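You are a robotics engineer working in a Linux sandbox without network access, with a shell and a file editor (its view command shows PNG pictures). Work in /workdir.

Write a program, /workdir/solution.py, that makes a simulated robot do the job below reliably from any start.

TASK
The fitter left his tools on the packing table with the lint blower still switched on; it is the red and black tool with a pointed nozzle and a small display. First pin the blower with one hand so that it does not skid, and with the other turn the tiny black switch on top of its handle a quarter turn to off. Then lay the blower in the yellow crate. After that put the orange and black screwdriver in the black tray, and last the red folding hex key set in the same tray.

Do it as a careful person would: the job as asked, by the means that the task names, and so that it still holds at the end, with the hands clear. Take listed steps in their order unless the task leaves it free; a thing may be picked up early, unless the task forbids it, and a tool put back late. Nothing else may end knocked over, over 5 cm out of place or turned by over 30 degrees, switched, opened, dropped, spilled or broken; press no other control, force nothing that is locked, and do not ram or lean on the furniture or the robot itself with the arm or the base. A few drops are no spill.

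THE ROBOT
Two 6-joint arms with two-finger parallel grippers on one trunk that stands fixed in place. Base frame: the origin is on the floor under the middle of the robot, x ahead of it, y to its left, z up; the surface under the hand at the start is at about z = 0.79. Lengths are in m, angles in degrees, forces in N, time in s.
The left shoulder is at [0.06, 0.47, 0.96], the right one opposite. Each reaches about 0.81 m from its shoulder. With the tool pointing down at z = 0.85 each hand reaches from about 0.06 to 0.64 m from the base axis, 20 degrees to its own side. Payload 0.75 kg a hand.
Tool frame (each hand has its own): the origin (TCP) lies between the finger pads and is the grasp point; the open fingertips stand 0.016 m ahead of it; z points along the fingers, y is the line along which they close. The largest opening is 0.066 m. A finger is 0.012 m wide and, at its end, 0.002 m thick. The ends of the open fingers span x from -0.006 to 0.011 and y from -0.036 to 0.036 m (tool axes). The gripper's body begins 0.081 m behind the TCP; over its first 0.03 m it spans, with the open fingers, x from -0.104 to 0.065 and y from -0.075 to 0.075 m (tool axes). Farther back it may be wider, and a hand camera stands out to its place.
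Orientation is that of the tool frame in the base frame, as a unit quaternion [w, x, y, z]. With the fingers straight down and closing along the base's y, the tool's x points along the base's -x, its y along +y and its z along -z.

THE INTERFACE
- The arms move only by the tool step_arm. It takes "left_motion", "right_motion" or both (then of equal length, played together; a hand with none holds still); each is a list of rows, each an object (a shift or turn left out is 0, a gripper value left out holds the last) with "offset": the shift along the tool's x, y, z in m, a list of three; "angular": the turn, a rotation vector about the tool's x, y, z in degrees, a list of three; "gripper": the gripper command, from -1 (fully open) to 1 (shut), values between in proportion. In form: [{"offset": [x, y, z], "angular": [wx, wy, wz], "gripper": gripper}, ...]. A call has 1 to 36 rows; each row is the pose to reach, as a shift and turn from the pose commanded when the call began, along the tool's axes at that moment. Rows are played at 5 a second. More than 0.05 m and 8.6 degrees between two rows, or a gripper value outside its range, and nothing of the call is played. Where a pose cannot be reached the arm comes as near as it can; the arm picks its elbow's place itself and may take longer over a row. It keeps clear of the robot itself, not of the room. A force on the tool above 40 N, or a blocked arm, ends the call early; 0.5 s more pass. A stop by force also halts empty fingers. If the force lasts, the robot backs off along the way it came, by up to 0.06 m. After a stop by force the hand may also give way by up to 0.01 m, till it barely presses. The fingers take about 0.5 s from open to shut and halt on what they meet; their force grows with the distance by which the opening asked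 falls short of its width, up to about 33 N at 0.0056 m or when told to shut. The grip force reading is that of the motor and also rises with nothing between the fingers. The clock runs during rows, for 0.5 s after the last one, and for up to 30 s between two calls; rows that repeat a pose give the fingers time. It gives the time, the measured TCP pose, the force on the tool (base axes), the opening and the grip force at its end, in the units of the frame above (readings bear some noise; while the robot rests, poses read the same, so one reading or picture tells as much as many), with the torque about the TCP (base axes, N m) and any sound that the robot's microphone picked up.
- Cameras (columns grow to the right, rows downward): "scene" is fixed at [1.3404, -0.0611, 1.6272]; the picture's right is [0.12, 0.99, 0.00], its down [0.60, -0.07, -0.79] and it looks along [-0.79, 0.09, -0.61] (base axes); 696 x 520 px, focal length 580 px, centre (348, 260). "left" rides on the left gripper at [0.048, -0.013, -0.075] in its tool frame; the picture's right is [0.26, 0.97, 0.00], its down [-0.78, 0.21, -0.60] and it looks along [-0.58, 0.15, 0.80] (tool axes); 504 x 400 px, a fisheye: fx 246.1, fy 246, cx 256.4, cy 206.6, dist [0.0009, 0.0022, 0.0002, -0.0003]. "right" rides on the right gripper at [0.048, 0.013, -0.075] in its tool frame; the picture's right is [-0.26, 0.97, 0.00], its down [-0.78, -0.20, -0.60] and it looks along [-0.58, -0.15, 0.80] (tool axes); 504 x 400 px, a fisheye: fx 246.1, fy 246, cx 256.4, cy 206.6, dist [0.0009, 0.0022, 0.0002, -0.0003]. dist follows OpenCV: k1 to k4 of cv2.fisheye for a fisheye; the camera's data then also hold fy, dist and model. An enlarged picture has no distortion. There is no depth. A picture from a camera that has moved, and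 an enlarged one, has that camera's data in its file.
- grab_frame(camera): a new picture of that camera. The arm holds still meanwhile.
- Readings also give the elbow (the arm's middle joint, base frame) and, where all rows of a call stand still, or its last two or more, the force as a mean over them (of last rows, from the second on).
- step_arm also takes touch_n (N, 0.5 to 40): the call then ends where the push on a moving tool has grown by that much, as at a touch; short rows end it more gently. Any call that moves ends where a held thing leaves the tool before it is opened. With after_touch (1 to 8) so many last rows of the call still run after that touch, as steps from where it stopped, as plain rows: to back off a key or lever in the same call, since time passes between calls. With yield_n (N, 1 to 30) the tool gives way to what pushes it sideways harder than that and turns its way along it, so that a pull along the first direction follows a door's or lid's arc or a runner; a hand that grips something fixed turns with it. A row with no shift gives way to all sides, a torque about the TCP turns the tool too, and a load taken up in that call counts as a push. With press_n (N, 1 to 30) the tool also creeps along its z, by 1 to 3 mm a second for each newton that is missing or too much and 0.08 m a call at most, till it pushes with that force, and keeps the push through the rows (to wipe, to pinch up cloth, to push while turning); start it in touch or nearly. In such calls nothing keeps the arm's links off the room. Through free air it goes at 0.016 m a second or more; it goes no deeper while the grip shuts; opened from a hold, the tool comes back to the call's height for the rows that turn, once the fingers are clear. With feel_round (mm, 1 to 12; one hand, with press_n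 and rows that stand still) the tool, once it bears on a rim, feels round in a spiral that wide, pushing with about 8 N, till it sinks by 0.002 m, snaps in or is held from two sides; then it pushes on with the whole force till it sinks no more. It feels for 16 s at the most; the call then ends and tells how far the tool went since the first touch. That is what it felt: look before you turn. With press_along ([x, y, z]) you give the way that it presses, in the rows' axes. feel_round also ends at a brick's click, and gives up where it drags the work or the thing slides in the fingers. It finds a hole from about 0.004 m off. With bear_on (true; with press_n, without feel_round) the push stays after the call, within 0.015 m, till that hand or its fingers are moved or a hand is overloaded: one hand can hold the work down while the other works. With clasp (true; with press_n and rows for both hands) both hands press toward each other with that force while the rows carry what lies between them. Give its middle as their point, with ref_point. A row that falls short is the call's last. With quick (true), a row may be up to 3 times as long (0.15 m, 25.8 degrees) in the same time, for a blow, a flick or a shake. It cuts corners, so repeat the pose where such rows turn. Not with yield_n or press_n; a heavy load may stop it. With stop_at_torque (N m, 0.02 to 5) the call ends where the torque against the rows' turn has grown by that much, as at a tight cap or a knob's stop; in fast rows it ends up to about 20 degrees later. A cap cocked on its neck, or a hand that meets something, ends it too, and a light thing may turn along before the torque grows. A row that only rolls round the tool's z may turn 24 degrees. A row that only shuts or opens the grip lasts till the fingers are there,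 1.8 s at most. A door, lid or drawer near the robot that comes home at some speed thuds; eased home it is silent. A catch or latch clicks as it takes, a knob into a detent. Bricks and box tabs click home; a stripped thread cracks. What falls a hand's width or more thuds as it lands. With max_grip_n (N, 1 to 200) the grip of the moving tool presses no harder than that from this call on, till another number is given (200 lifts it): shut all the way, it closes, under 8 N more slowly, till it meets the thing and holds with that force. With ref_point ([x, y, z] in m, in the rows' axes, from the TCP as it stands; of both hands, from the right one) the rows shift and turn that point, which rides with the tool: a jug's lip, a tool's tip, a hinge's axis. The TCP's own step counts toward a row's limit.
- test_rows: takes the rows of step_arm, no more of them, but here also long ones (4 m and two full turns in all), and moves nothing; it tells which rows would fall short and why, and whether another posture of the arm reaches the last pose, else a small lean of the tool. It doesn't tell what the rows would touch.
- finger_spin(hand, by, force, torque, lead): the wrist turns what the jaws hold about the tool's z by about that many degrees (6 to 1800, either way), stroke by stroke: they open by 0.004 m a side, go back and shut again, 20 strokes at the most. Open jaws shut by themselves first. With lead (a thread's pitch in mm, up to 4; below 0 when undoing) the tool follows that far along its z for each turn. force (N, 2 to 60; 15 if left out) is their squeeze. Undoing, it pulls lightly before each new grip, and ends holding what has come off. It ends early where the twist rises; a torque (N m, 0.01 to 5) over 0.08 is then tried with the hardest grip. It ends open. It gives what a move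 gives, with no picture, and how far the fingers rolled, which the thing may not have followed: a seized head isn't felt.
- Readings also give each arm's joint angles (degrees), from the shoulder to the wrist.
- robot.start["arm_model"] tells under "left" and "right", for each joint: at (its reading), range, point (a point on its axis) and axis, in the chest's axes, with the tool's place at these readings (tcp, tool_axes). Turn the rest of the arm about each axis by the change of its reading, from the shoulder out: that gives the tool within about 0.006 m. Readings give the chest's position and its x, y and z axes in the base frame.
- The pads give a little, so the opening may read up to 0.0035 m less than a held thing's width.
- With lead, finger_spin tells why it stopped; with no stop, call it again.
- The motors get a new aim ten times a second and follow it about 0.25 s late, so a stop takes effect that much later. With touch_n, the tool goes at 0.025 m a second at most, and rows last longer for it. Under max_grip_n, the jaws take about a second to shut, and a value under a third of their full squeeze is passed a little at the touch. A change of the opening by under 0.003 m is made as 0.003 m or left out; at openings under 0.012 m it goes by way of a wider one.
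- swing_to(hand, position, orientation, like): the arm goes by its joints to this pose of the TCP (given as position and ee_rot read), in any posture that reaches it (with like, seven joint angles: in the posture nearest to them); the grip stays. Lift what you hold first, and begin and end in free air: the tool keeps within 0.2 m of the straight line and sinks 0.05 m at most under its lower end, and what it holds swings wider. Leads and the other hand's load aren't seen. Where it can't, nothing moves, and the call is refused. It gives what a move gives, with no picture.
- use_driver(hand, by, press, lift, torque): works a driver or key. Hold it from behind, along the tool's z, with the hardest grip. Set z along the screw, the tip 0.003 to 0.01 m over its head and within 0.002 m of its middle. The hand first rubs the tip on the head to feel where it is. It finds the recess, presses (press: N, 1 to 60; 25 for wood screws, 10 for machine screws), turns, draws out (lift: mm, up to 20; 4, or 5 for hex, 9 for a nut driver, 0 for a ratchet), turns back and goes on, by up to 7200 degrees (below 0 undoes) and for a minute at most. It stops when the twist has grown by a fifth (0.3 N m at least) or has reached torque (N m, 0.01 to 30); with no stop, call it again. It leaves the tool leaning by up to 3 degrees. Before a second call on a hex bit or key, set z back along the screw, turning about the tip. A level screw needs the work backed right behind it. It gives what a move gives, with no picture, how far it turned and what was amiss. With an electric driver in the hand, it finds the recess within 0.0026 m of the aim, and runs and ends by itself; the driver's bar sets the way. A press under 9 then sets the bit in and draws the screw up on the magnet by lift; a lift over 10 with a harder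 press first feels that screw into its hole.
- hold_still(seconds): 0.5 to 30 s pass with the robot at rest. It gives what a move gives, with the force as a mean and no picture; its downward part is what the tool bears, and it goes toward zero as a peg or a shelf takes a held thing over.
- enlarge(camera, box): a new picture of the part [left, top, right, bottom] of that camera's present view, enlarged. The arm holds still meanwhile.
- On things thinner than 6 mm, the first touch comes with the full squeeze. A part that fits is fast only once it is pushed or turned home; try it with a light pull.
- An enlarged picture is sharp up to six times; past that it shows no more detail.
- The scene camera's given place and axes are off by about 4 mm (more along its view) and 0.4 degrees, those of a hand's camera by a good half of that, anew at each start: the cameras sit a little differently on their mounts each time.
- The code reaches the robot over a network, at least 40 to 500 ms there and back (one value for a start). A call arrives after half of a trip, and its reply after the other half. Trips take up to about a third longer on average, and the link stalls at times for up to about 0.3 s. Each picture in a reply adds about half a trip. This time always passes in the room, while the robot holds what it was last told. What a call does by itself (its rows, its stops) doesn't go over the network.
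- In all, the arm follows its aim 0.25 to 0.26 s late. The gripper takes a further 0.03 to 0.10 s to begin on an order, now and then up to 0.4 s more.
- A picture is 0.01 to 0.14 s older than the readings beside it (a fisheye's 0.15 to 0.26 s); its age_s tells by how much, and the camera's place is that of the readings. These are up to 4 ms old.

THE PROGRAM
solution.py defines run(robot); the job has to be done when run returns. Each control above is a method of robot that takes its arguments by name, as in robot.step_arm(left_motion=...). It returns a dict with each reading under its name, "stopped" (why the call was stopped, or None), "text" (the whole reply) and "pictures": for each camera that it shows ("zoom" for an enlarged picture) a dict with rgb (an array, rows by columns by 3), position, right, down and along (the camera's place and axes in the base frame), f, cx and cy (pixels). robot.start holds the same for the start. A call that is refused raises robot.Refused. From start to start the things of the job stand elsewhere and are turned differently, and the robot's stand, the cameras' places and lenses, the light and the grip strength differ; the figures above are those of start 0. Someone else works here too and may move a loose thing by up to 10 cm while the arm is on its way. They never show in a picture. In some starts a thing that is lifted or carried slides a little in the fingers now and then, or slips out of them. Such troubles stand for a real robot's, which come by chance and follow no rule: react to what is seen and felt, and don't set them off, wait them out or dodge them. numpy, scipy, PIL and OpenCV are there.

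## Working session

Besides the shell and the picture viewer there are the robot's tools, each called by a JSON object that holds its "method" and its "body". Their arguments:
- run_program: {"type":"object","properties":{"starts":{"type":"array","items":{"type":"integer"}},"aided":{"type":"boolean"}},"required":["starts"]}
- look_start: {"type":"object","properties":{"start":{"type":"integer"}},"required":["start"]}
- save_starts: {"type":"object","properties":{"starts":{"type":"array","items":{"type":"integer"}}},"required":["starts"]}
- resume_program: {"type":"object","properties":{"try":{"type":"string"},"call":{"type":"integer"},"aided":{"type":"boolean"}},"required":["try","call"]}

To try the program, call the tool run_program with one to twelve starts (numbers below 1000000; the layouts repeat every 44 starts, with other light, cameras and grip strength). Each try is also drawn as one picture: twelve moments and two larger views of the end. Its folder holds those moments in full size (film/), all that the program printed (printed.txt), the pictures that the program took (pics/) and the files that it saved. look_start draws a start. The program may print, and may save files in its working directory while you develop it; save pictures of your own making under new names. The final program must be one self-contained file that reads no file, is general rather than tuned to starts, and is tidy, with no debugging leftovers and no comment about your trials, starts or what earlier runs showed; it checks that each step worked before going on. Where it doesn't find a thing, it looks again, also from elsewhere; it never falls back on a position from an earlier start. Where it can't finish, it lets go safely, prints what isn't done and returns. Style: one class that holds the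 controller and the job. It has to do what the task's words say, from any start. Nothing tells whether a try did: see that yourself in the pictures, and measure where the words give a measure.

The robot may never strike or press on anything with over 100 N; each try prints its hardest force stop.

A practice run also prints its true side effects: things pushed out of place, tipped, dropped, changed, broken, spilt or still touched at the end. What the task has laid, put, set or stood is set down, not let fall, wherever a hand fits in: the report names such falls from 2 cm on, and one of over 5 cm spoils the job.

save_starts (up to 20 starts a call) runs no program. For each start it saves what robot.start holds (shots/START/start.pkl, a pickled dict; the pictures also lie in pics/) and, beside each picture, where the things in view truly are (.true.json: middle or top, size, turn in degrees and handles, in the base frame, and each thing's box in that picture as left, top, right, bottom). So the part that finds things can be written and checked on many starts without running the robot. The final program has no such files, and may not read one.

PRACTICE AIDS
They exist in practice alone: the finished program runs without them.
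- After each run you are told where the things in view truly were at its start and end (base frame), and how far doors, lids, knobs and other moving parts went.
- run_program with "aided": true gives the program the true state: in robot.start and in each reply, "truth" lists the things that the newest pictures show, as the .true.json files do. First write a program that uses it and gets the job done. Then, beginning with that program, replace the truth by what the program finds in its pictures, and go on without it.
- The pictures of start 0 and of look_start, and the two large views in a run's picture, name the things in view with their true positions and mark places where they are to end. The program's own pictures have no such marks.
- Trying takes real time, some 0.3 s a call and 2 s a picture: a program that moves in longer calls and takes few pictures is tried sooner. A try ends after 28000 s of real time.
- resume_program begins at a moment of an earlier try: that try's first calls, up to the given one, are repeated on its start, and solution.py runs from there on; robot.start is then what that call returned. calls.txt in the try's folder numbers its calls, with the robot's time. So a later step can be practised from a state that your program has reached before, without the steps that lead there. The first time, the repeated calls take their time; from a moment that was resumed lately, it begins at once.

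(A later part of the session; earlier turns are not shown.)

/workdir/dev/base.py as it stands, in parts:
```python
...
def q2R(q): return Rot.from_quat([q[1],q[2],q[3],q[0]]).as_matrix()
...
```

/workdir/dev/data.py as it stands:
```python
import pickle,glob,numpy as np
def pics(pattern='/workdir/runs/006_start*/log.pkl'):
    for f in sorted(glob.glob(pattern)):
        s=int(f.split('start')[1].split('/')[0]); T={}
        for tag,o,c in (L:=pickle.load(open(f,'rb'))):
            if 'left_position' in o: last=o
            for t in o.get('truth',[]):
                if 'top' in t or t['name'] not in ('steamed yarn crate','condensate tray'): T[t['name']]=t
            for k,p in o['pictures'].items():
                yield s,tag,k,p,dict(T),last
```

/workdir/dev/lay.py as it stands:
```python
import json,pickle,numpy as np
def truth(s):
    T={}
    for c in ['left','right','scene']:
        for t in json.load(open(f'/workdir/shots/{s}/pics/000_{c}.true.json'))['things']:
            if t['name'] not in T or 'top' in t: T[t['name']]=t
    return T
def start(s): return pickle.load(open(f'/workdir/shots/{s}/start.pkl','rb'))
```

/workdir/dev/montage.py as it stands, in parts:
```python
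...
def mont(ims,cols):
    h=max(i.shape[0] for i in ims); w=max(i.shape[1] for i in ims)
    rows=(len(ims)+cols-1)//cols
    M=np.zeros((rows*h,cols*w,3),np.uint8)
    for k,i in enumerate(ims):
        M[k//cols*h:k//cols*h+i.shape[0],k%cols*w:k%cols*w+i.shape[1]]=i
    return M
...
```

View /workdir/dev/m.png

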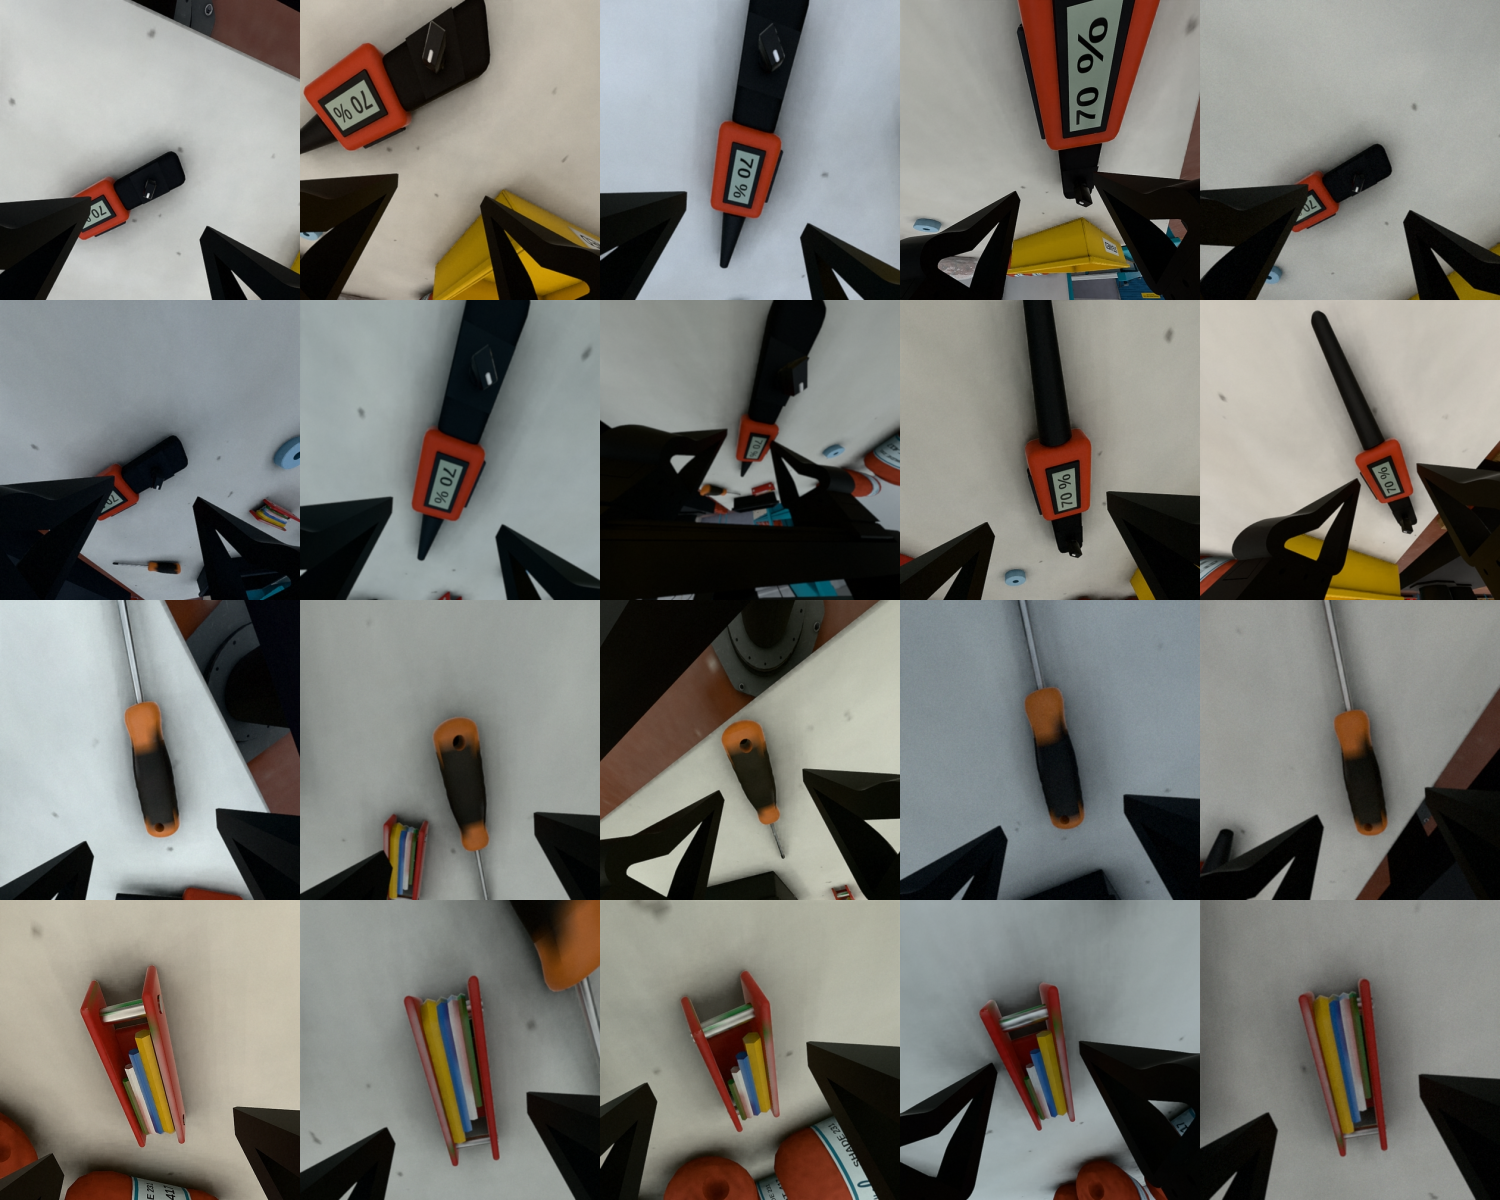

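```bash
cd /workdir; python3 - <<'E'
import sys; sys.path.insert(0,'dev')
from lay import *; from base import *; from montage import *
for h in ('left','right'):
    O=[];F=[]
    for s in range(60):
        d=start(s); p=d['pictures'][h]; R=q2R(np.array(d[h+'_ee_rot']))
        O.append(np.r_[R.T@(p['position']-d[h+'_position']),R.T@p['along'],R.T@p['right']]); F.append([p['f'],p['fy'],p['cx'],p['cy'],*p['dist'],*p['rgb'].shape[:2]])
    print(h,np.mean(O,0),np.std(O,0)); print(np.mean(F,0),np.std(F,0))
print({start(s)['pictures']['scene']['rgb'].shape for s in range(60)},{tuple(start(s)['pictures']['scene'].keys()) for s in range(60)})
from data import *
ims=[]
for h in ('left','right'):
    A=[p['rgb'] for s,tag,k,p,T,last in pics() if k==h]
    m=np.percentile(np.array(A).max(3),85,axis=0).astype(np.uint8)
    m=cv2.cvtColor(cv2.resize(m,None,fx=1.5,fy=1.5),cv2.COLOR_GRAY2BGR)
    for x in range(0,504,50): cv2.line(m,(int(x*1.5),0),(int(x*1.5),600),(0,128,0),1); cv2.putText(m,str(x),(int(x*1.5),12),0,.4,(0,0,255))
    for x in range(0,400,50): cv2.line(m,(0,int(x*1.5)),(756,int(x*1.5)),(0,128,0),1); cv2.putText(m,str(x),(0,int(x*1.5)),0,.4,(0,0,255))
    ims.append(m)
cv2.imwrite('dev/m.png',mont(ims,2))
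E
```

```text
left [ 0.0483 -0.0118 -0.0739 -0.577   0.1529  0.8023  0.256   0.9667 -0.0002] [0.0002 0.0001 0.0002 0.001  0.0011 0.0008 0.001  0.0003 0.001 ]
[246.1    246.     256.4    206.6      0.0009   0.0022   0.0002  -0.0003 400.     504.    ] [0. 0. 0. 0. 0. 0. 0. 0. 0. 0.]
right [ 0.0469  0.0137 -0.0754 -0.5767 -0.1525  0.8026 -0.2561  0.9667 -0.0003] [0.0003 0.0002 0.0003 0.0011 0.0013 0.0007 0.0011 0.0003 0.0013]
[246.1    246.     256.4    206.6      0.0009   0.0022   0.0002  -0.0003 400.     504.    ] [0. 0. 0. 0. 0. 0. 0. 0. 0. 0.]
{(520, 696, 3)} {('position', 'right', 'down', 'along', 'f', 'cx', 'cy', 'age_s', 'rgb')}
```

View /workdir/dev/m.png

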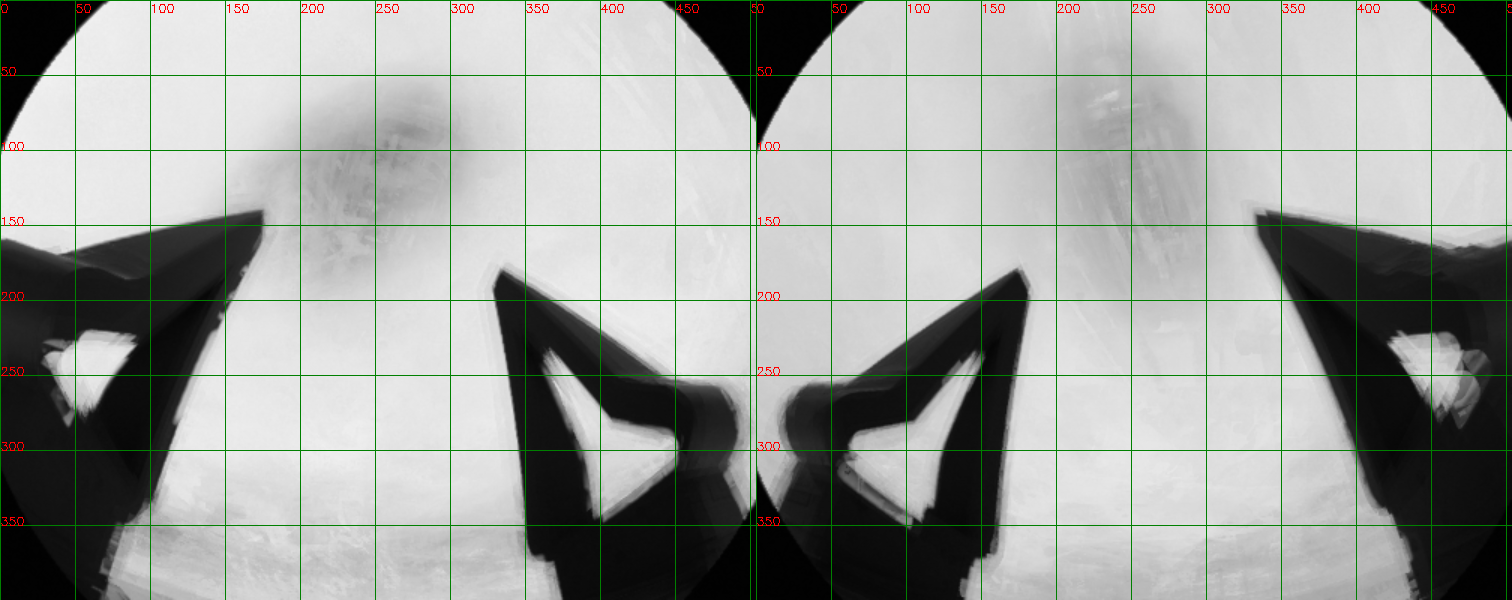

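```bash
cd /workdir; cat > dev/tips.py <<'E'
import sys; sys.path.insert(0,'dev')
from lay import *; from base import *; from montage import *
from data import *
def corner(rgb,guess,d):
    x,y=guess; r=22
    g=rgb.max(2).astype(np.float32)[y-r:y+r,x-r:x+r]
    g=cv2.resize(cv2.GaussianBlur(g,(0,0),0.6),None,fx=4,fy=4,interpolation=cv2.INTER_CUBIC)
    lo,hi=np.percentile(g,[3,75])
    m=(g<(lo+hi)/2).astype(np.uint8)
    n,lab,st,_=cv2.connectedComponentsWithStats(m)
    if n<2: return None
    k=1+np.argmax(st[1:,4]); yy,xx=np.nonzero(lab==k)
    sc=xx*d[0]+yy*d[1]; sel=sc>sc.max()-2
    return np.array([(xx[sel].mean()+.5)/4-.5+x-r,(yy[sel].mean()+.5)/4-.5+y-r]),m.mean(),hi
G={'left':[((175,140),(.8,-.6)),((334,179),(-.2,-1))],'right':[((174,179),(.2,-1)),((333,141),(-.8,-.6))]}
if __name__=='__main__':
  for h in G:
    A={}
    for s,tag,k,p,T,last in pics():
        if k==h:
            c=[corner(p['rgb'],*g) for g in G[h]]
            A.setdefault(s,[]).append(np.r_[c[0][0],c[1][0]])
    M=np.array([np.median(a,0) for a in A.values()])
    print(h,np.round(M,1),M.mean(0),M.std(0),[np.round(np.median(np.abs(a-np.median(a,0))),2) for a in A.values()])
E
python3 dev/tips.py
```

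```text
left [[189.8 135.4 337.1 173.7]
 [186.6 134.3 336.2 174.6]
 [175.3 129.9 331.8 167.9]
 [190.7 129.7 337.4 175.6]
 [175.1 140.5 326.7 175.3]
 [186.  134.1 338.5 171.3]
 [178.4 138.7 334.1 175.4]
 [177.8 143.4 330.8 180. ]
 [180.7 136.7 331.8 173.1]
 [182.  140.2 332.7 177.1]
 [174.3 135.9 332.6 174.1]
 [187.3 141.7 331.9 177. ]] [182.0035 136.7178 333.4656 174.5934] [5.668  4.1825 3.223  2.9229] [np.float64(0.55), np.float64(1.34), np.float64(0.06), np.float64(2.76), np.float64(0.09), np.float64(0.25), np.float64(0.31), np.float64(0.06), np.float64(0.08), np.float64(0.23), np.float64(0.04), np.float64(0.78)]
right [[179.2 175.8 330.1 139.8]
 [173.  171.8 323.5 134.5]
 [176.6 173.5 339.9 134.9]
 [182.4 174.3 331.  139.3]
 [177.8 172.1 330.7 134.9]
 [176.4 180.3 330.5 143.5]
 [182.1 174.3 340.4 136.7]
 [174.2 175.5 329.5 137.2]
 [180.5 172.5 333.3 136. ]
 [170.5 174.3 332.  134.8]
 [172.5 180.2 331.8 141.6]
 [175.2 174.8 329.  137.7]] [176.7053 174.9496 331.7926 137.5843] [3.6695 2.6642 4.3755 2.7949] [np.float64(0.02), np.float64(0.03), np.float64(0.06), np.float64(0.02), np.float64(0.04), np.float64(0.05), np.float64(0.03), np.float64(0.07), np.float64(0.02), np.float64(0.0), np.float64(0.09), np.float64(0.06)]
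```

```bash
cd /workdir; cat > dev/tips2.py <<'E'
from tips import *
from scipy.optimize import least_squares
def ray(p,uv):
    x,y=(uv[0]-p['cx'])/p['f'],(uv[1]-p['cy'])/p['fy']; t=np.hypot(x,y)
    th=t/(1+0.0009*t**2+0.0022*t**4)
    return np.array([np.sin(th)*x/t,np.sin(th)*y/t,np.cos(th)])@np.array([p['right'],p['down'],p['along']])
G={'left':[((182,137),(.8,-.6)),((333,175),(-.2,-1))],'right':[((177,175),(.2,-1)),((332,138),(-.8,-.6))]}
res={}
for h in G:
    for i in (0,1):
        A=[];R_=[];C=[]
        for s in range(60):
            d=start(s); p=d['pictures'][h]; R=q2R(np.array(d[h+'_ee_rot']))
            c=corner(p['rgb'],*G[h][i])
            if c and c[2]>100 and 0.08<c[1]<0.3 and np.abs(c[0]-G[h][i][0]).max()<14:
                A.append(c[0]); R_.append(R.T@ray(p,c[0])); C.append(R.T@(p['position']-d[h+'_position']))
        print(h,i,len(A),np.mean(A,0),np.std(A,0),np.mean(R_,0))
        res[h,i]=(np.mean(C,0),np.mean(R_,0))
for mode in (0,1):
  for i in (0,1):
    def f(X):
        o=[]
        for h in G:
            c,r=res[h,i]
            if mode: c=np.array([.0476,-.0128 if h=='left' else .0128,-.0747])
            o+=list(np.cross(X-c,r))
        return o
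    r=least_squares(f,[0,0,0]); print(mode,i,r.x,np.abs(r.fun).max())
for k,(c,r) in res.items():
    cs=np.array([.0476,-.0128 if k[0]=='left' else .0128,-.0747])
    print(k,c+r*(0.016-c[2])/r[2],cs+r*(0.016-cs[2])/r[2])
E
cd dev; python3 tips2.py
```

```text
left 0 39 [179.0796 136.2184] [3.2776 3.0052] [-0.3884 -0.2122  0.8965]
left 1 52 [334.8861 173.8111] [3.3975 2.4201] [-0.3614  0.4191  0.8327]
right 0 18 [176.8352 175.121 ] [3.9274 2.0044] [-0.3635 -0.4239  0.8294]
right 1 43 [331.8041 137.0273] [4.2647 3.8341] [-0.3904  0.2044  0.8974]
0 0 [ 0.0074 -0.0335  0.0174] 0.0011351856836952987
0 1 [0.0069 0.0351 0.0188] 0.0009426654425169975
1 0 [ 0.0069 -0.035   0.0188] 0.00021615766421219373
1 1 [0.0072 0.034  0.0182] 3.871870047635756e-05
('left', 0) [ 0.0093 -0.033   0.016 ] [ 0.0083 -0.0343  0.016 ]
('left', 1) [0.0092 0.0335 0.016 ] [0.0082 0.0329 0.016 ]
('right', 0) [ 0.0068 -0.033   0.016 ] [ 0.0078 -0.0336  0.016 ]
('right', 1) [0.0071 0.0346 0.016 ] [0.0081 0.0335 0.016 ]
```

```bash
cd /workdir; cat > dev/vis.py <<'E'
import itertools
from types import SimpleNamespace
import cv2
import numpy as np
from scipy.spatial.transform import Rotation

TABLE = 0.79
UP = np.array([0.0, 0.0, 1.0])
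DARK, RED, ORANGE, YELLOW, SEEN = range(5)
MIXED = -1

def turn(vector):
    return Rotation.from_rotvec(vector, degrees=True).as_matrix()

def heading(yaw):
    return np.array([np.cos(np.radians(yaw)), np.sin(np.radians(yaw)), 0.0])

def wrap(angle, period=360.0):
    return (angle + period / 2) % period - period / 2

def block(x0, x1, y0, y1, z0, z1, radius=0.0):
    ways = np.array([w for w in itertools.product((0, 1), repeat=3) if any(w)], float)
    ways = ways / np.linalg.norm(ways, axis=1, keepdims=True) if radius else ways[:1]
    middle = np.array([x0 + x1, y0 + y1, z0 + z1]) / 2
    half = np.array([x1 - x0, y1 - y0, z1 - z0]) / 2 - radius
    return np.vstack([middle + (half + radius * ways) * sign
                      for sign in itertools.product((-1, 1), repeat=3)])

def barrel(height, *rings):
    a = np.linspace(0, 2 * np.pi, 12, endpoint=False)
    return np.vstack([np.c_[np.full(12, x), r * np.cos(a), height + r * np.sin(a)] for x, r in rings])

def ramp(value, low, high):
    return np.clip((value - low) / (high - low), 0, 1)

def colour_maps(rgb):
    rgb = cv2.GaussianBlur(rgb.astype(np.float32), (0, 0), 0.5)
    low = rgb.min(2)
    rgb = rgb / np.median(rgb[low >= np.percentile(low, 85)], axis=0)
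    hue, saturation, value = cv2.split(cv2.cvtColor(rgb, cv2.COLOR_RGB2HSV))
    hue = wrap(hue)
    vivid = ramp(saturation, 0.3, 0.55) * ramp(saturation * value, 0.08, 0.2)
    return np.dstack([
        ramp(value, 0.55, 0.2) * (1 - vivid),
        vivid * ramp(hue, -35, -25) * ramp(hue, 21, 15),
        vivid * ramp(hue, 14, 19) * ramp(hue, 40, 34),
        vivid * ramp(hue, 34, 40) * ramp(hue, 75, 65),
        np.ones_like(hue)]).astype(np.float32)

def project(view, points):
    x, y, z = np.moveaxis((points - view.position) @ view.axes.T, -1, 0)
    if view.dist is None:
        scale = 1 / np.maximum(z, 1e-3)
    else:
        off = np.maximum(np.hypot(x, y), 1e-9)
        angle = np.arctan2(off, z)
        scale = angle * np.polyval(np.r_[view.dist[::-1], 1.0], angle ** 2) / off
    return np.stack([x * scale, y * scale], -1) * view.focal + view.centre

FINGER = np.array([[0.0075, 0.0, 0.017], [-0.001, 0.0, 0.017], [0.0075, 0.002, 0.017],
                   [0.019, 0.0, -0.055], [-0.026, 0.0, -0.055], [0.019, 0.035, -0.05], [-0.022, 0.035, -0.05],
                   [0.019, 0.0, -0.09], [-0.026, 0.0, -0.09], [0.019, 0.035, -0.09], [-0.026, 0.035, -0.09]])

def make_view(picture, tool=None, width=None, shift=np.zeros(3)):
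    view = SimpleNamespace(
        position=np.array(picture['position'], float),
        axes=np.array([picture['right'], picture['down'], picture['along']], float),
        focal=np.array([picture['f'], picture.get('fy', picture['f'])]),
        centre=np.array([picture['cx'], picture['cy']]) - 0.5,
        dist=np.array(picture['dist']) if picture.get('model') == 'fisheye' else None,
        rgb=picture['rgb'], maps=colour_maps(picture['rgb']), pivot=None)
    if tool is not None:
        view.pivot = tool[0]
        view.position += tool[1] @ shift
        hidden = np.zeros(view.maps.shape[:2], np.uint8)
        for side in (-1, 1):
            corners = tool[0] + ((FINGER + [0, width / 2 + 0.001, 0]) * [1, side, 1]) @ tool[1].T
            t = np.linspace(0, 1, 9)[:, None, None, None]
            pixels = project(view, corners[:, None] * t + corners[None] * (1 - t))
            cv2.fillConvexPoly(hidden, cv2.convexHull(pixels.reshape(-1, 2).astype(np.int32)), 1)
        hidden = cv2.dilate(hidden, np.ones((13, 13), np.uint8))
        if view.dist is not None:
            rows, columns = np.indices(hidden.shape)
            hidden[np.hypot(columns - view.centre[0], rows - view.centre[1]) > 1.08 * view.focal[0]] = 1
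        view.maps[hidden > 0] = 0
    return view

def sample(image, pixels):
    pixels = pixels.astype(np.float32)
    return cv2.remap(image, pixels[..., 0], pixels[..., 1], cv2.INTER_LINEAR, borderValue=0)

def plan_view(view, low, high, step, height):
    x, y = np.meshgrid(np.arange(low[0], high[0], step), np.arange(low[1], high[1], step))
    pixels = project(view, np.dstack([x, y, np.full_like(x, height)]))
    return SimpleNamespace(maps=sample(view.maps, pixels), pixels=pixels, low=np.array(low[:2]), step=step,
                           height=height, eye=view.position)

def flatten(plan, points):
    rays = points - plan.eye
    flat = plan.eye[:2] + rays[..., :2] * (plan.height - plan.eye[2]) / np.minimum(rays[..., 2:], -0.01)
    return (flat - plan.low) / plan.step

def posed(points, state, pivot=None):
    points = points @ turn(UP * state[2]).T + [state[0], state[1], TABLE + state[3]]
    return points if pivot is None else pivot + (points - pivot) @ turn([state[4], state[5], 0]).T

def outline(plan, parts, state, pivot, spacing):
    labels = np.full(plan.maps.shape[:2], -1, np.int16)
    placed = [posed(p[1], state, pivot) for p in parts]
    order = sorted(range(len(parts)), key=lambda i: (parts[i][2], -np.linalg.norm(placed[i].mean(0) - plan.eye)))
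    points, normals, owners = [], [], []
    for i in order:
        flat = flatten(plan, placed[i])
        hull = cv2.convexHull(flat.astype(np.float32), returnPoints=False).ravel()
        cv2.fillConvexPoly(labels, np.round(flat[hull] * 16).astype(np.int32), i, shift=4)
        if parts[i][0] == MIXED:
            continue
        after = np.roll(hull, -1)
        edges = flat[after] - flat[hull]
        lengths = np.linalg.norm(edges, axis=1) + 1e-9
        ends = np.cumsum(lengths)
        at = np.arange(0, ends[-1], spacing)
        k = np.searchsorted(ends, at)
        t = (1 - (ends[k] - at) / lengths[k])[:, None]
        points.append(parts[i][1][hull[k]] * (1 - t) + parts[i][1][after[k]] * t)
        normals.append(edges[k, ::-1] * [1, -1] / lengths[k, None])
        owners.append(np.full(len(at), i))
    points, normals, owners = np.vstack(points), np.vstack(normals), np.concatenate(owners)
    flat = flatten(plan, posed(points, state, pivot))
    colours = np.array([p[0] for p in parts] + [-2])
    inner, outer = (labels[tuple(np.clip(np.round(flat + d * normals), 0, np.array(labels.shape[::-1]) - 1).astype(int).T[::-1])]
                    for d in (-1.5, 2.0))
    keep = (inner == owners) & (colours[outer] != colours[owners]) & (colours[outer] != MIXED)
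    return points[keep], flat[keep], normals[keep], colours[owners[keep]], labels

def edge_offsets(plan, flat, normals, colours, span):
    width = 3
    steps = np.arange(-span - width, span + width + 1)
    profile = sample(plan.maps, flat[:, None] + steps[None, :, None] * normals[:, None])
    seen = profile[..., SEEN] > 0.99
    share = profile[np.arange(len(flat)), :, colours]
    kernel = np.r_[np.ones(width), 0, -np.ones(width)] / width
    windows = np.lib.stride_tricks.sliding_window_view
    fall = (windows(share, len(kernel), 1) @ kernel) * windows(seen, len(kernel), 1).all(2)
    steps = steps[width:-width]
    best = np.argmax(fall * (1 - 0.4 * np.abs(steps) / span), 1)
    near = np.maximum(fall - 0.6 * fall[np.arange(len(flat)), best, None], 0) * (np.abs(steps - steps[best, None]) <= 2)
    offsets = near @ steps / (near.sum(1) + 1e-9)
    return offsets, fall[np.arange(len(flat)), best], seen[:, span:span + 2 * width + 1].all(1)

def fit(plan, parts, state, pivot, spread, spans=(14, 10, 7, 5, 4, 3, 3)):
    state = np.r_[state, np.zeros(6 - len(state))]
    prior = np.r_[0, 0, 0, state[3], 0, 0]
    stiffness = np.r_[0, 0, 0, 1 / np.array(spread)]
    nudge = np.array([1e-4, 1e-4, 0.05, 1e-4, 0.05, 0.05])
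    for span in spans:
        points, flat, normals, colours, _ = outline(plan, parts, state, pivot, 3)
        if len(points) < 20: return state, 0.0, 0.0
        offsets, strength, seen = edge_offsets(plan, flat, normals, colours, span)
        slopes = np.stack([((flatten(plan, posed(points, state + d, pivot)) - flat) * normals).sum(1) / d.sum()
                           for d in np.diag(nudge)], 1)
        change = np.zeros(6)
        for _ in range(4):
            miss = offsets - slopes @ change
            weights = ramp(strength, 0.15, 0.5) / (1 + (miss / (0.3 * span)) ** 2) / span ** 2
            hold = np.array([50, 50, 0.05, 0, 0, 0]) ** 2
            change = np.linalg.solve((slopes.T * weights) @ slopes + np.diag(stiffness ** 2 + hold),
                                     (slopes.T * weights) @ offsets + stiffness ** 2 * (prior - state))
        state = state + change
    good = seen * ramp(strength, 0.15, 0.4) * ramp(np.abs(offsets - slopes @ change), 3, 1.5)
    return state, good.sum() / max(seen.sum(), 1), seen.mean()
E
cat > dev/shapes.py <<'E'
from vis import *
def blower(q):
    q=np.array(q)/1000
    hx0,hx1,hy,hz,hr, bx0,bx1,by,bz,br, n1,nr0,nr1,nz, dx0,dx1,dy,dz, px0,px1,py, tl,tw,tz,sx, vx0,vx1,vz0,vz1=q
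    tab=block(-tl,tl,-tw,tw,hz,tz)@turn(UP*45).T+[sx,0,0]
    return [(DARK,block(hx0,bx0+.005,-hy,hy,0,hz,hr),0),(RED,block(bx0,bx1,-by,by,0,bz,br),0),(DARK,barrel(nz,(bx1,nr0),(n1,nr1)),0),
            (DARK,block(dx0,dx1,-dy,dy,bz,dz),1),(5,block(px0,px1,-py,py,dz,dz+1e-4),2),(DARK,tab,1)]
Q0=[-122.5,-37,18,30,7, -37,40,25,32,6, 122.5,12.5,5,16, -24,30,15,34, -19,25,11, 9,4,50,-82, -25,25,8,22]
def overlay(view,plan,parts,state,pivot):
    im=sample(view.rgb,plan.pixels)[:,:,::-1].copy()
    im[plan.maps[...,SEEN]<.5]//=2
    im[plan.maps[...,SEEN]<.5]+=np.uint8([60,0,0])
    pts,flat,nr,col,lab=outline(plan,parts,np.r_[state,np.zeros(6-len(state))],pivot,3)
    for f in np.round(flat).astype(int):
        if 0<=f[0]<im.shape[1] and 0<=f[1]<im.shape[0]: im[f[1],f[0]]=(0,255,0)
    return im
E
cat > dev/t1.py <<'E'
from shapes import *; from data import *; from montage import *
import time
ims=[]
for s,tag,k,p,T,last in pics():
    if tag=='scene lint blower':
        t=T['lint blower']; v=make_view(p); c=np.array(t['centre'])
        pl=plan_view(v,c-.15,c+.15,.0008,TABLE+.016)
        parts=[(MIXED if a==5 else a,b,c_) for a,b,c_ in blower(Q0)]
        t0=time.time()
        st,q,cov=fit(pl,parts,[c[0],c[1],t['yaw']],None,(.0005,1,1))
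        print(s,np.round((st[:2]-c[:2])*1000,1),round(st[2]-t['yaw'],1),round(q,2),round(cov,2),round(time.time()-t0,2))
        ims.append(overlay(v,pl,parts,st,None))
cv2.imwrite('m.png',mont(ims[:8],4))
E
cd dev; python3 t1.py
```

```text
0 [-10.8   1.2] 0.1 0.53 1.0 0.01
1 [  6.9 -10.9] 0.2 0.5 1.0 0.01
10 [-11.8   9. ] -1.1 0.43 1.0 0.01
14 [3.2 2.8] -0.5 0.45 1.0 0.01
16 [-1.5 14.2] -0.4 0.64 1.0 0.01
2 [-8.6  7.6] -0.9 0.47 1.0 0.01
23 [ 4.8 -5.9] 0.3 0.36 1.0 0.01
37 [-11.   -0.8] -0.3 0.64 1.0 0.01
4 [ -4.6 -21.2] 0.1 0.52 1.0 0.01
5 [10.5  6. ] -0.1 0.58 1.0 0.01
7 [-2.9  8.6] -0.4 0.45 1.0 0.01
9 [-8.1 -4.6] -0.4 0.44 1.0 0.01
```

View /workdir/dev/m.png

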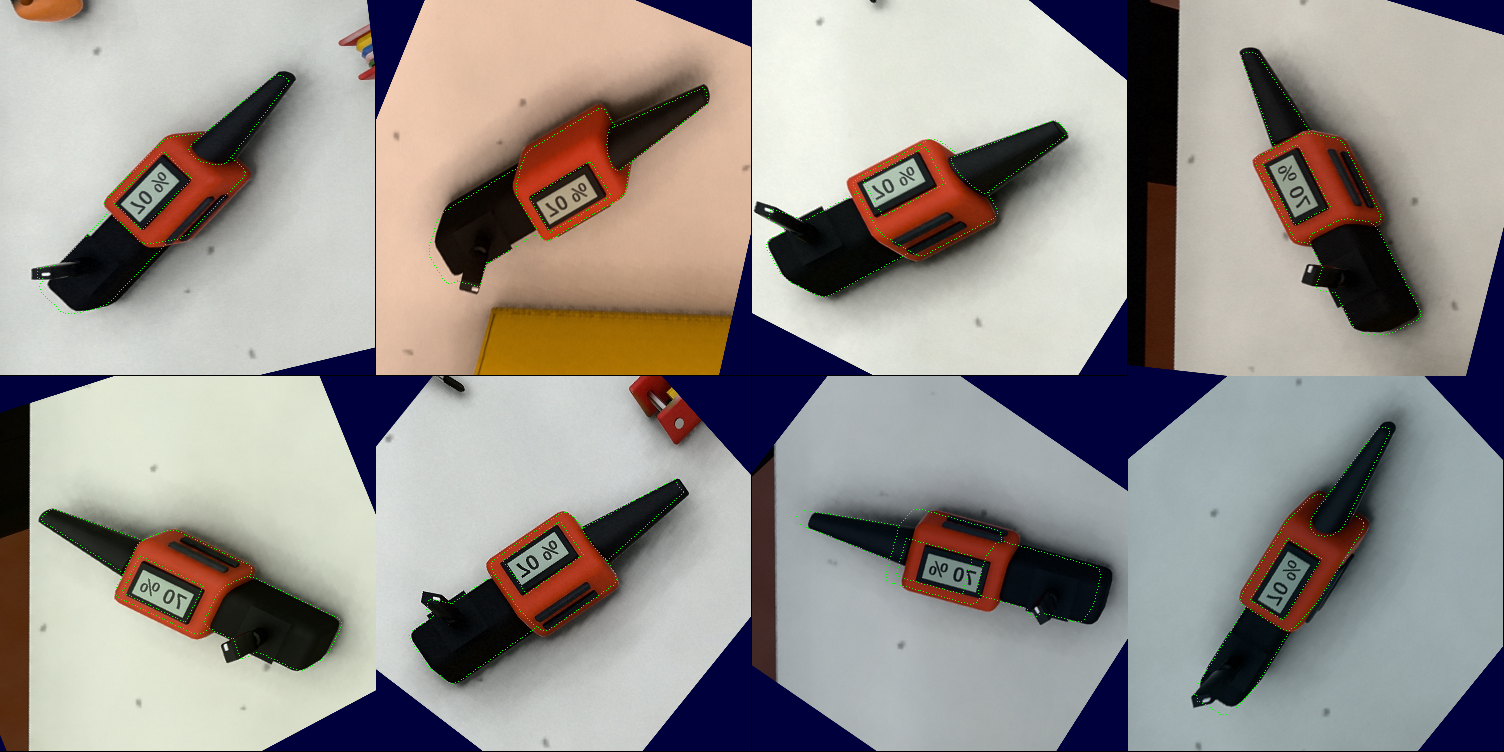

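```bash
cd /workdir/dev; python3 - <<'E'
s=open('vis.py').read()
s=s.replace("DARK, RED, ORANGE, YELLOW, SEEN = range(5)","DARK, RED, ORANGE, YELLOW, PALE, SEEN = range(6)")
s=s.replace("        np.ones_like(hue)])","        ramp(value, 0.2, 0.55) * (1 - vivid),\n        np.ones_like(hue)])")
s=s.replace("""    return cv2.remap(image, pixels[..., 0], pixels[..., 1], cv2.INTER_LINEAR, borderValue=0)""",
"""    return np.dstack([cv2.remap(np.ascontiguousarray(image[..., k:k + 3]), pixels, None, cv2.INTER_LINEAR)
                      for k in range(0, image.shape[2], 3)])""")
s=s.replace("return points[keep], flat[keep], normals[keep], colours[owners[keep]], labels","return points[keep], flat[keep], normals[keep], colours[owners[keep]], owners[keep]")
open('vis.py','w').write(s)
E
cat > shapes.py <<'E'
from vis import *
def blower(q):
    q=np.array(q)/1000
    hx0,hy,hz,hr, bx0,bx1,by,bz,br, n1,nr0,nr1,nz, dx0,dx1,dy,dz, px0,px1,py, tl,tw,tz, vx0,vx1,vy,vz0,vz1=q
    sx=-.0825
    tab=block(-tl,tl,-tw,tw,hz,tz)@turn(UP*45).T+[sx,0,0]
    return [(DARK,block(hx0,bx0+.005,-hy,hy,0,hz,hr),0),(RED,block(bx0,bx1,-by,by,0,bz,br),0),(DARK,barrel(nz,(bx1,nr0),(n1,nr1)),0),
            (DARK,block(dx0,dx1,-dy,dy,bz,dz),1),(PALE,block(px0,px1,-py,py,dz,dz+1e-4),2),(DARK,tab,1),
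            (MIXED,block(vx0,vx1,.024,.028,.008,.024),0),(MIXED,block(vx0,vx1,-.028,-.024,.008,.024),0)]
def driver(q):
    q=np.array(q)/1000
    z,r0,x1,r1,x2,r2,x3,r3,x4,r4,x5,r5,x6,r6,x7,r7=q
    return [(ORANGE,barrel(z,(-.102,r0),(x1,r1),(x2,r2)),0),(DARK,barrel(z,(x2,r2),(x3,r3),(x4,r4)),0),(ORANGE,barrel(z,(x4,r4),(x5,r5),(x6,r6)),0)]
def hexset(q):
    q=np.array(q)/1000
    L,y1,y0,z,r,kx0,kx1,kz=q
    return [(RED,block(-L,L,y0,y1,0,z,r),0),(RED,block(-L,L,-y1,-y0,0,z,r),0),(MIXED,block(kx0,kx1,-y0,y0,.004,kz),0)]
def bin_(colour):
    def f(q):
        L,W,H,t,l,w=np.array(q)/1000
        return [(colour,block(-L,L,-W,W,H-t,H),1),(colour,block(-l,l,-w,w,0,H-t),0)]
    return f
SHAPES={'lint blower':(blower,[-120,18,30,7, -37,41,25,32,6, 122.5,12.5,5,16, -24,30,15,34, -19,25,11, 9,4,50, -28,22,28,8,22]),
'cross screwdriver':(driver,[15.5,10,-96,15,-84,16,-60,16,-25,12,-8,14,-2,10,0,0]),
'hex key set':(hexset,[52.5,16.5,12.5,28,1.5,-48,48,24]),
'steamed yarn crate':(bin_(YELLOW),[208,138,100,6,198,128]),'condensate tray':(bin_(DARK),[133,98,60,6,123,88])}
def overlay(view,plan,parts,state,pivot):
    im=sample(view.rgb,plan.pixels)[:,:,::-1].copy()
    im[plan.maps[...,SEEN]<.5]//=2
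    im[plan.maps[...,SEEN]<.5]+=np.uint8([60,0,0])
    pts,flat,nr,col,lab=outline(plan,parts,np.r_[state,np.zeros(6-len(state))],pivot,3)
    for f in np.round(flat).astype(int):
        if 0<=f[0]<im.shape[1] and 0<=f[1]<im.shape[0]: im[f[1],f[0]]=(0,255,0)
    return im
def q2R(q): return Rotation.from_quat([q[1],q[2],q[3],q[0]]).as_matrix()
E
cat > ba.py <<'E'
from shapes import *; from data import *; from montage import *
from scipy.optimize import least_squares
from scipy.sparse import lil_matrix
import sys
np.set_printoptions(precision=1,suppress=True,linewidth=200)
name=sys.argv[1]; fn,Q=SHAPES[name]; Q=np.array(Q,float); Q0=Q.copy()
big=name in('steamed yarn crate','condensate tray')
V=[]
for s,tag,k,p,T,last in pics():
    if not tag.endswith(name) or (k=='zoom' and not tag.startswith('scene')): continue
    t=T[name]; c=np.array(t.get('centre',t.get('top')))
    if k=='zoom': v=make_view(p); spread=(.0005,1,1)
    else:
        tool=(np.array(last[k+'_position']),q2R(last[k+'_ee_rot']))
        if tool[0][2]<0.84: continue
        v=make_view(p,tool,last[k+'_width']); spread=(.01,4,4)
    half=.35 if big else .15
    pl=plan_view(v,c-half,c+half,.0015 if big else .0007,TABLE+.016)
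    best=None
    for dx in (-.012,0,.012):
        for dy in (-.012,0,.012):
            r=fit(pl,fn(Q),[c[0]+dx,c[1]+dy,t['yaw']],v.pivot,spread)
            if best is None or r[1]>best[1]: best=r
    V.append(SimpleNamespace(v=v,pl=pl,st=best[0],q=best[1],spread=spread,s=s,k=k,t=t,c=c))
for it in range(3):
    parts=fn(Q)
    for w in V:
        w.st,w.q,w.cov=fit(w.pl,parts,np.r_[w.st[:3],0,w.st[4:]],w.v.pivot,w.spread,(10,7,5,4,3,3))
        pts,flat,nr,col,own=outline(w.pl,parts,w.st,w.v.pivot,5)
        off,stg,seen=edge_offsets(w.pl,flat,nr,col,6)
        ok=stg>.35; w.tg=(flat+off[:,None]*nr)[ok]; w.own=own[ok]
    U=[w for w in V if w.q>.4]
    def res(x):
        parts=fn(x[:len(Q)]); out=[(x[:len(Q)]-Q0)/3]
        for j,w in enumerate(U):
            st=w.st+x[len(Q)+6*j:len(Q)+6*j+6]*[.001,.001,1,.001,1,1]; r=np.zeros(len(w.own))
            for i in set(w.own):
                f=flatten(w.pl,posed(parts[i][1],st,w.v.pivot)); h=f[cv2.convexHull(f.astype(np.float32),returnPoints=False).ravel()]
                e=np.roll(h,-1,0)-h; ln=np.linalg.norm(e,axis=1); g=ln>1e-3; n=(e[:,::-1]*[1,-1])[g]/ln[g,None]
                r[w.own==i]=(w.tg[w.own==i]@n.T-(n*h[g]).sum(1)).max(1)
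            out+=[r*(2 if w.k=='zoom' else 1),st[3:]/w.spread*5]
        return np.concatenate(out)
    x0=np.r_[Q,np.zeros(6*len(U))]; S=lil_matrix((len(res(x0)),len(x0)),dtype=int); S[:,:len(Q)]=1; a=len(Q)
    for j,w in enumerate(U):
        S[a:a+len(w.own)+3,len(Q)+6*j:len(Q)+6*j+6]=1; a+=len(w.own)+3
    r=least_squares(res,x0,jac_sparsity=S,loss='soft_l1',max_nfev=8,diff_step=None,x_scale=1.0)
    Q=r.x[:len(Q)]
    for j,w in enumerate(U): w.st=w.st+r.x[len(Q)+6*j:len(Q)+6*j+6]*[.001,.001,1,.001,1,1]
    print(len(U),len(V),np.mean([w.q for w in V]),[round(float(a),1) for a in Q])
for k in ('zoom','left','right'):
    E=np.array([np.r_[(w.st[:2]-w.c[:2])@np.array([heading(w.t['yaw'])[:2],heading(w.t['yaw']+90)[:2]]).T*1000,wrap(w.st[2]-w.t['yaw']),w.st[3]*1000,w.st[4:],w.q*100] for w in U if w.k==k])
    if len(E): print(k,len(E),'mean',E.mean(0),'sd',E.std(0),'max',np.abs(E).max(0))
W=sorted(V,key=lambda w:w.q); W=W[:4]+W[4::max(1,len(W)//4)][:4]
ims=[]
for w in W:
    im=cv2.resize(overlay(w.v,w.pl,fn(Q),w.st,w.v.pivot),(428,428)); cv2.putText(im,f'{w.s} {w.k} {w.q:.2f}',(5,20),0,.6,(0,255,255)); ims.append(im)
cv2.imwrite('m_%s.png'%name.split()[-1],mont(ims,4))
E
time python3 ba.py 'lint blower'
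```

```text
75 75 0.7169016281374466 [-119.7, 19.2, 30.5, 8.1, -40.5, 41.7, 28.1, 34.3, 9.0, 124.9, 14.1, 5.7, 16.9, -24.9, 26.9, 14.0, 36.4, -21.4, 23.4, 10.4, 8.4, 3.7, 54.6, -28.0, 22.0, 28.0, 8.0, 22.0]
75 75 0.9254297963043907 [-121.6, 19.2, 30.1, 7.1, -43.8, 39.2, 28.6, 35.2, 10.1, 122.5, 14.2, 5.6, 17.3, -27.7, 24.2, 14.0, 37.2, -24.2, 20.6, 10.4, 8.1, 3.0, 58.5, -28.0, 22.0, 28.0, 8.0, 22.0]
75 75 0.9379201050576973 [-122.3, 19.2, 30.3, 6.9, -44.6, 38.5, 28.6, 35.5, 10.2, 121.7, 14.2, 5.7, 17.5, -28.4, 23.5, 14.0, 37.4, -24.9, 19.9, 10.4, 7.3, 3.8, 60.4, -28.0, 22.0, 28.0, 8.0, 22.0]
zoom 12 mean [-1.8  0.6 -0.  -0.4  0.   0.  87.9] sd [9.9 6.1 0.4 3.6 0.  0.  3.3] max [22.2 13.1  0.8 11.8  0.   0.  92.6]
left 43 mean [-1.4 -0.1 -0.2 -3.7 -0.  -1.2 94.3] sd [4.3 5.8 2.8 2.7 2.3 2.2 6.5] max [21.6 22.7  5.7  8.4  6.2  6.5 99.5]
right 20 mean [-0.4 -2.  -0.1 -0.5  0.5  0.9 96.2] sd [3.9 1.7 2.9 3.5 1.  1.5 1.5] max [ 6.4  4.5  7.2  7.3  2.6  4.  98.6]
real	0m44.545s
user	0m47.055s
sys	0m0.971s
```

View /workdir/dev/m_blower.png

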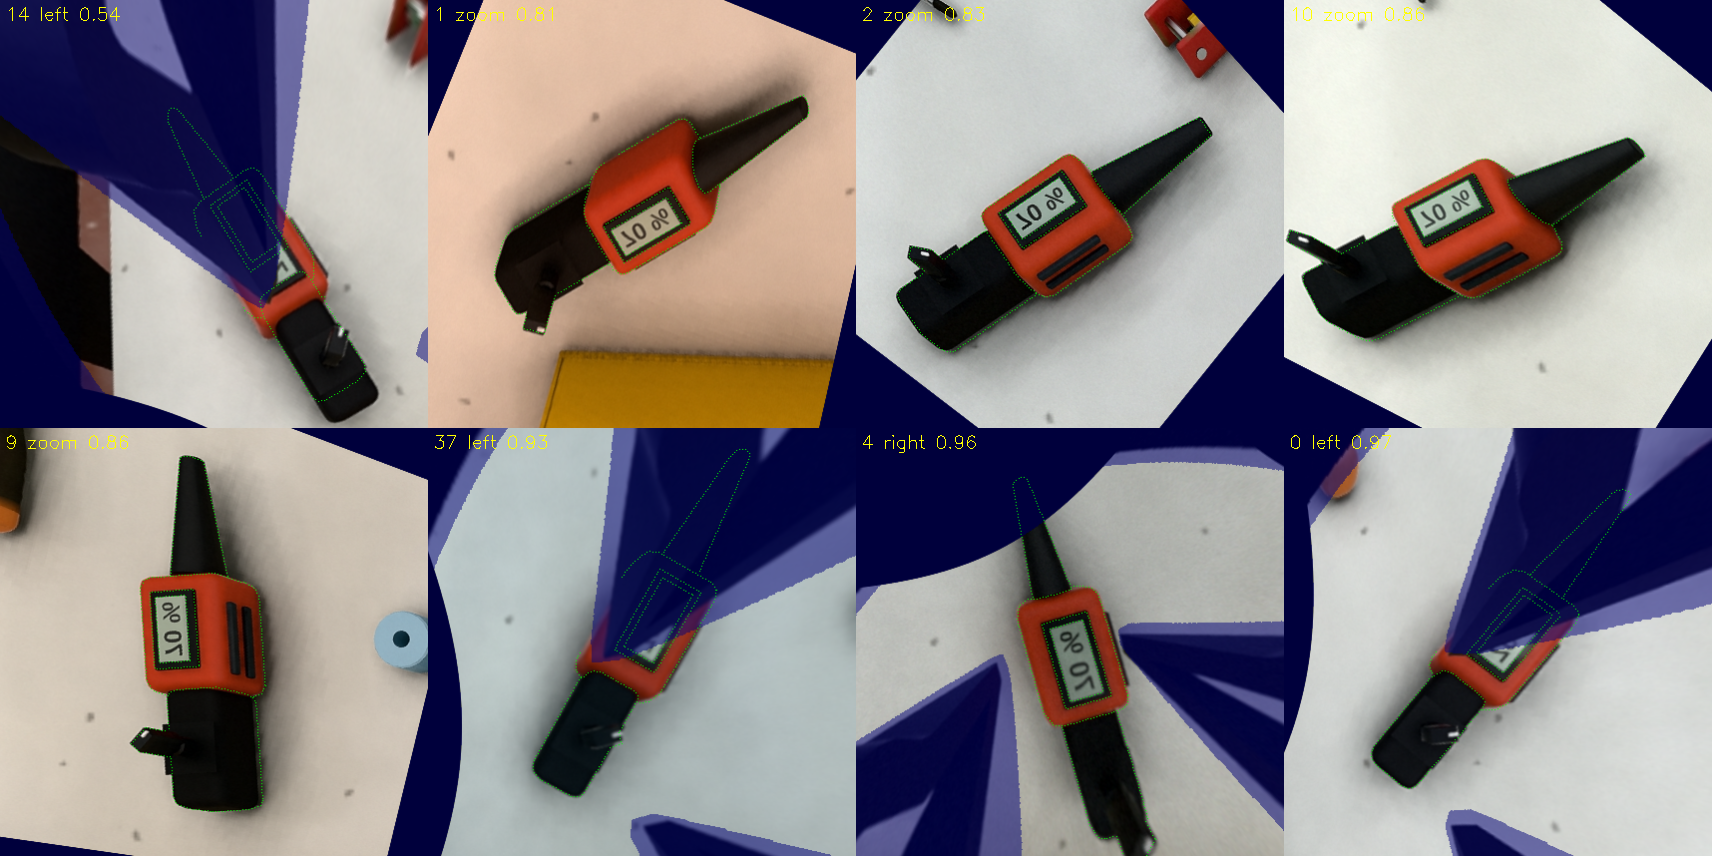

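```bash
cd /workdir/dev; for n in 'cross screwdriver' 'hex key set' 'steamed yarn crate' 'condensate tray'; do python3 ba.py "$n" | tail -3; done; python3 -c "
import cv2,numpy as np
a=[cv2.imread(f'm_{n}.png') for n in ('screwdriver','set','crate','tray')]
M=np.vstack([a[0][:428],a[1][:428],a[1][428:],np.hstack([a[2][:428,:856],a[3][:428,:856]])]); cv2.imwrite('m.png',M)"
```

```text
29 29 0.8115478926512791 [16.4, 9.3, -97.6, 16.2, -83.6, 17.2, -39.9, 16.1, -28.1, 12.1, -4.4, 13.1, 0.1, 4.5, 0.0, 0.0]
zoom 12 mean [ 1.   1.3  0.5  0.   0.   0.  69.5] sd [10.6  9.1  2.3  0.   0.   0.   7.4] max [21.7 17.9  4.1  0.1  0.   0.  82.5]
right 17 mean [-2.3 -4.1 -2.4 -1.5  1.   0.3 89.4] sd [2.8 5.6 3.5 2.8 2.2 0.5 2.7] max [ 7.3 14.7  8.6  5.8  6.2  2.1 92.8]
25 25 0.7839063689690097 [52.0, 16.9, 14.1, 27.7, -0.0, -48.0, 48.0, 24.0]
zoom 12 mean [ 1.1 -0.9 -0.  -0.   0.   0.  87.5] sd [ 7.2 10.9  0.6  0.   0.   0.  12.2] max [16.9 24.5  1.   0.1  0.   0.  99.7]
right 13 mean [-0.2  2.9 -1.8  0.5 -0.3  0.2 69.9] sd [ 2.6  4.4  3.2  4.9  1.6  1.4 12.3] max [ 4.8 11.6  6.3 11.5  4.1  3.2 95.4]
12 12 0.901377541061636 [208.5, 138.0, 99.9, 10.7, 200.3, 130.0]
12 12 0.9033051734099451 [208.4, 138.0, 99.8, 10.2, 200.2, 130.0]
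zoom 12 mean [ 2.8 -2.1  0.  -0.7  0.   0.  90.3] sd [ 4.4  9.1  0.5  6.1  0.   0.  10.2] max [ 12.3  14.7   1.   11.7   0.    0.  100. ]
12 12 0.9595778987257724 [132.4, 97.5, 60.2, 8.8, 124.8, 89.5]
12 12 0.9598833875746896 [132.3, 97.5, 60.2, 8.8, 124.8, 89.4]
zoom 12 mean [ 1.7  2.1  0.1  0.7  0.   0.  96. ] sd [8.6 6.9 0.4 4.4 0.  0.  6.5] max [ 17.2  14.9   0.7  13.1   0.    0.  100. ]
```

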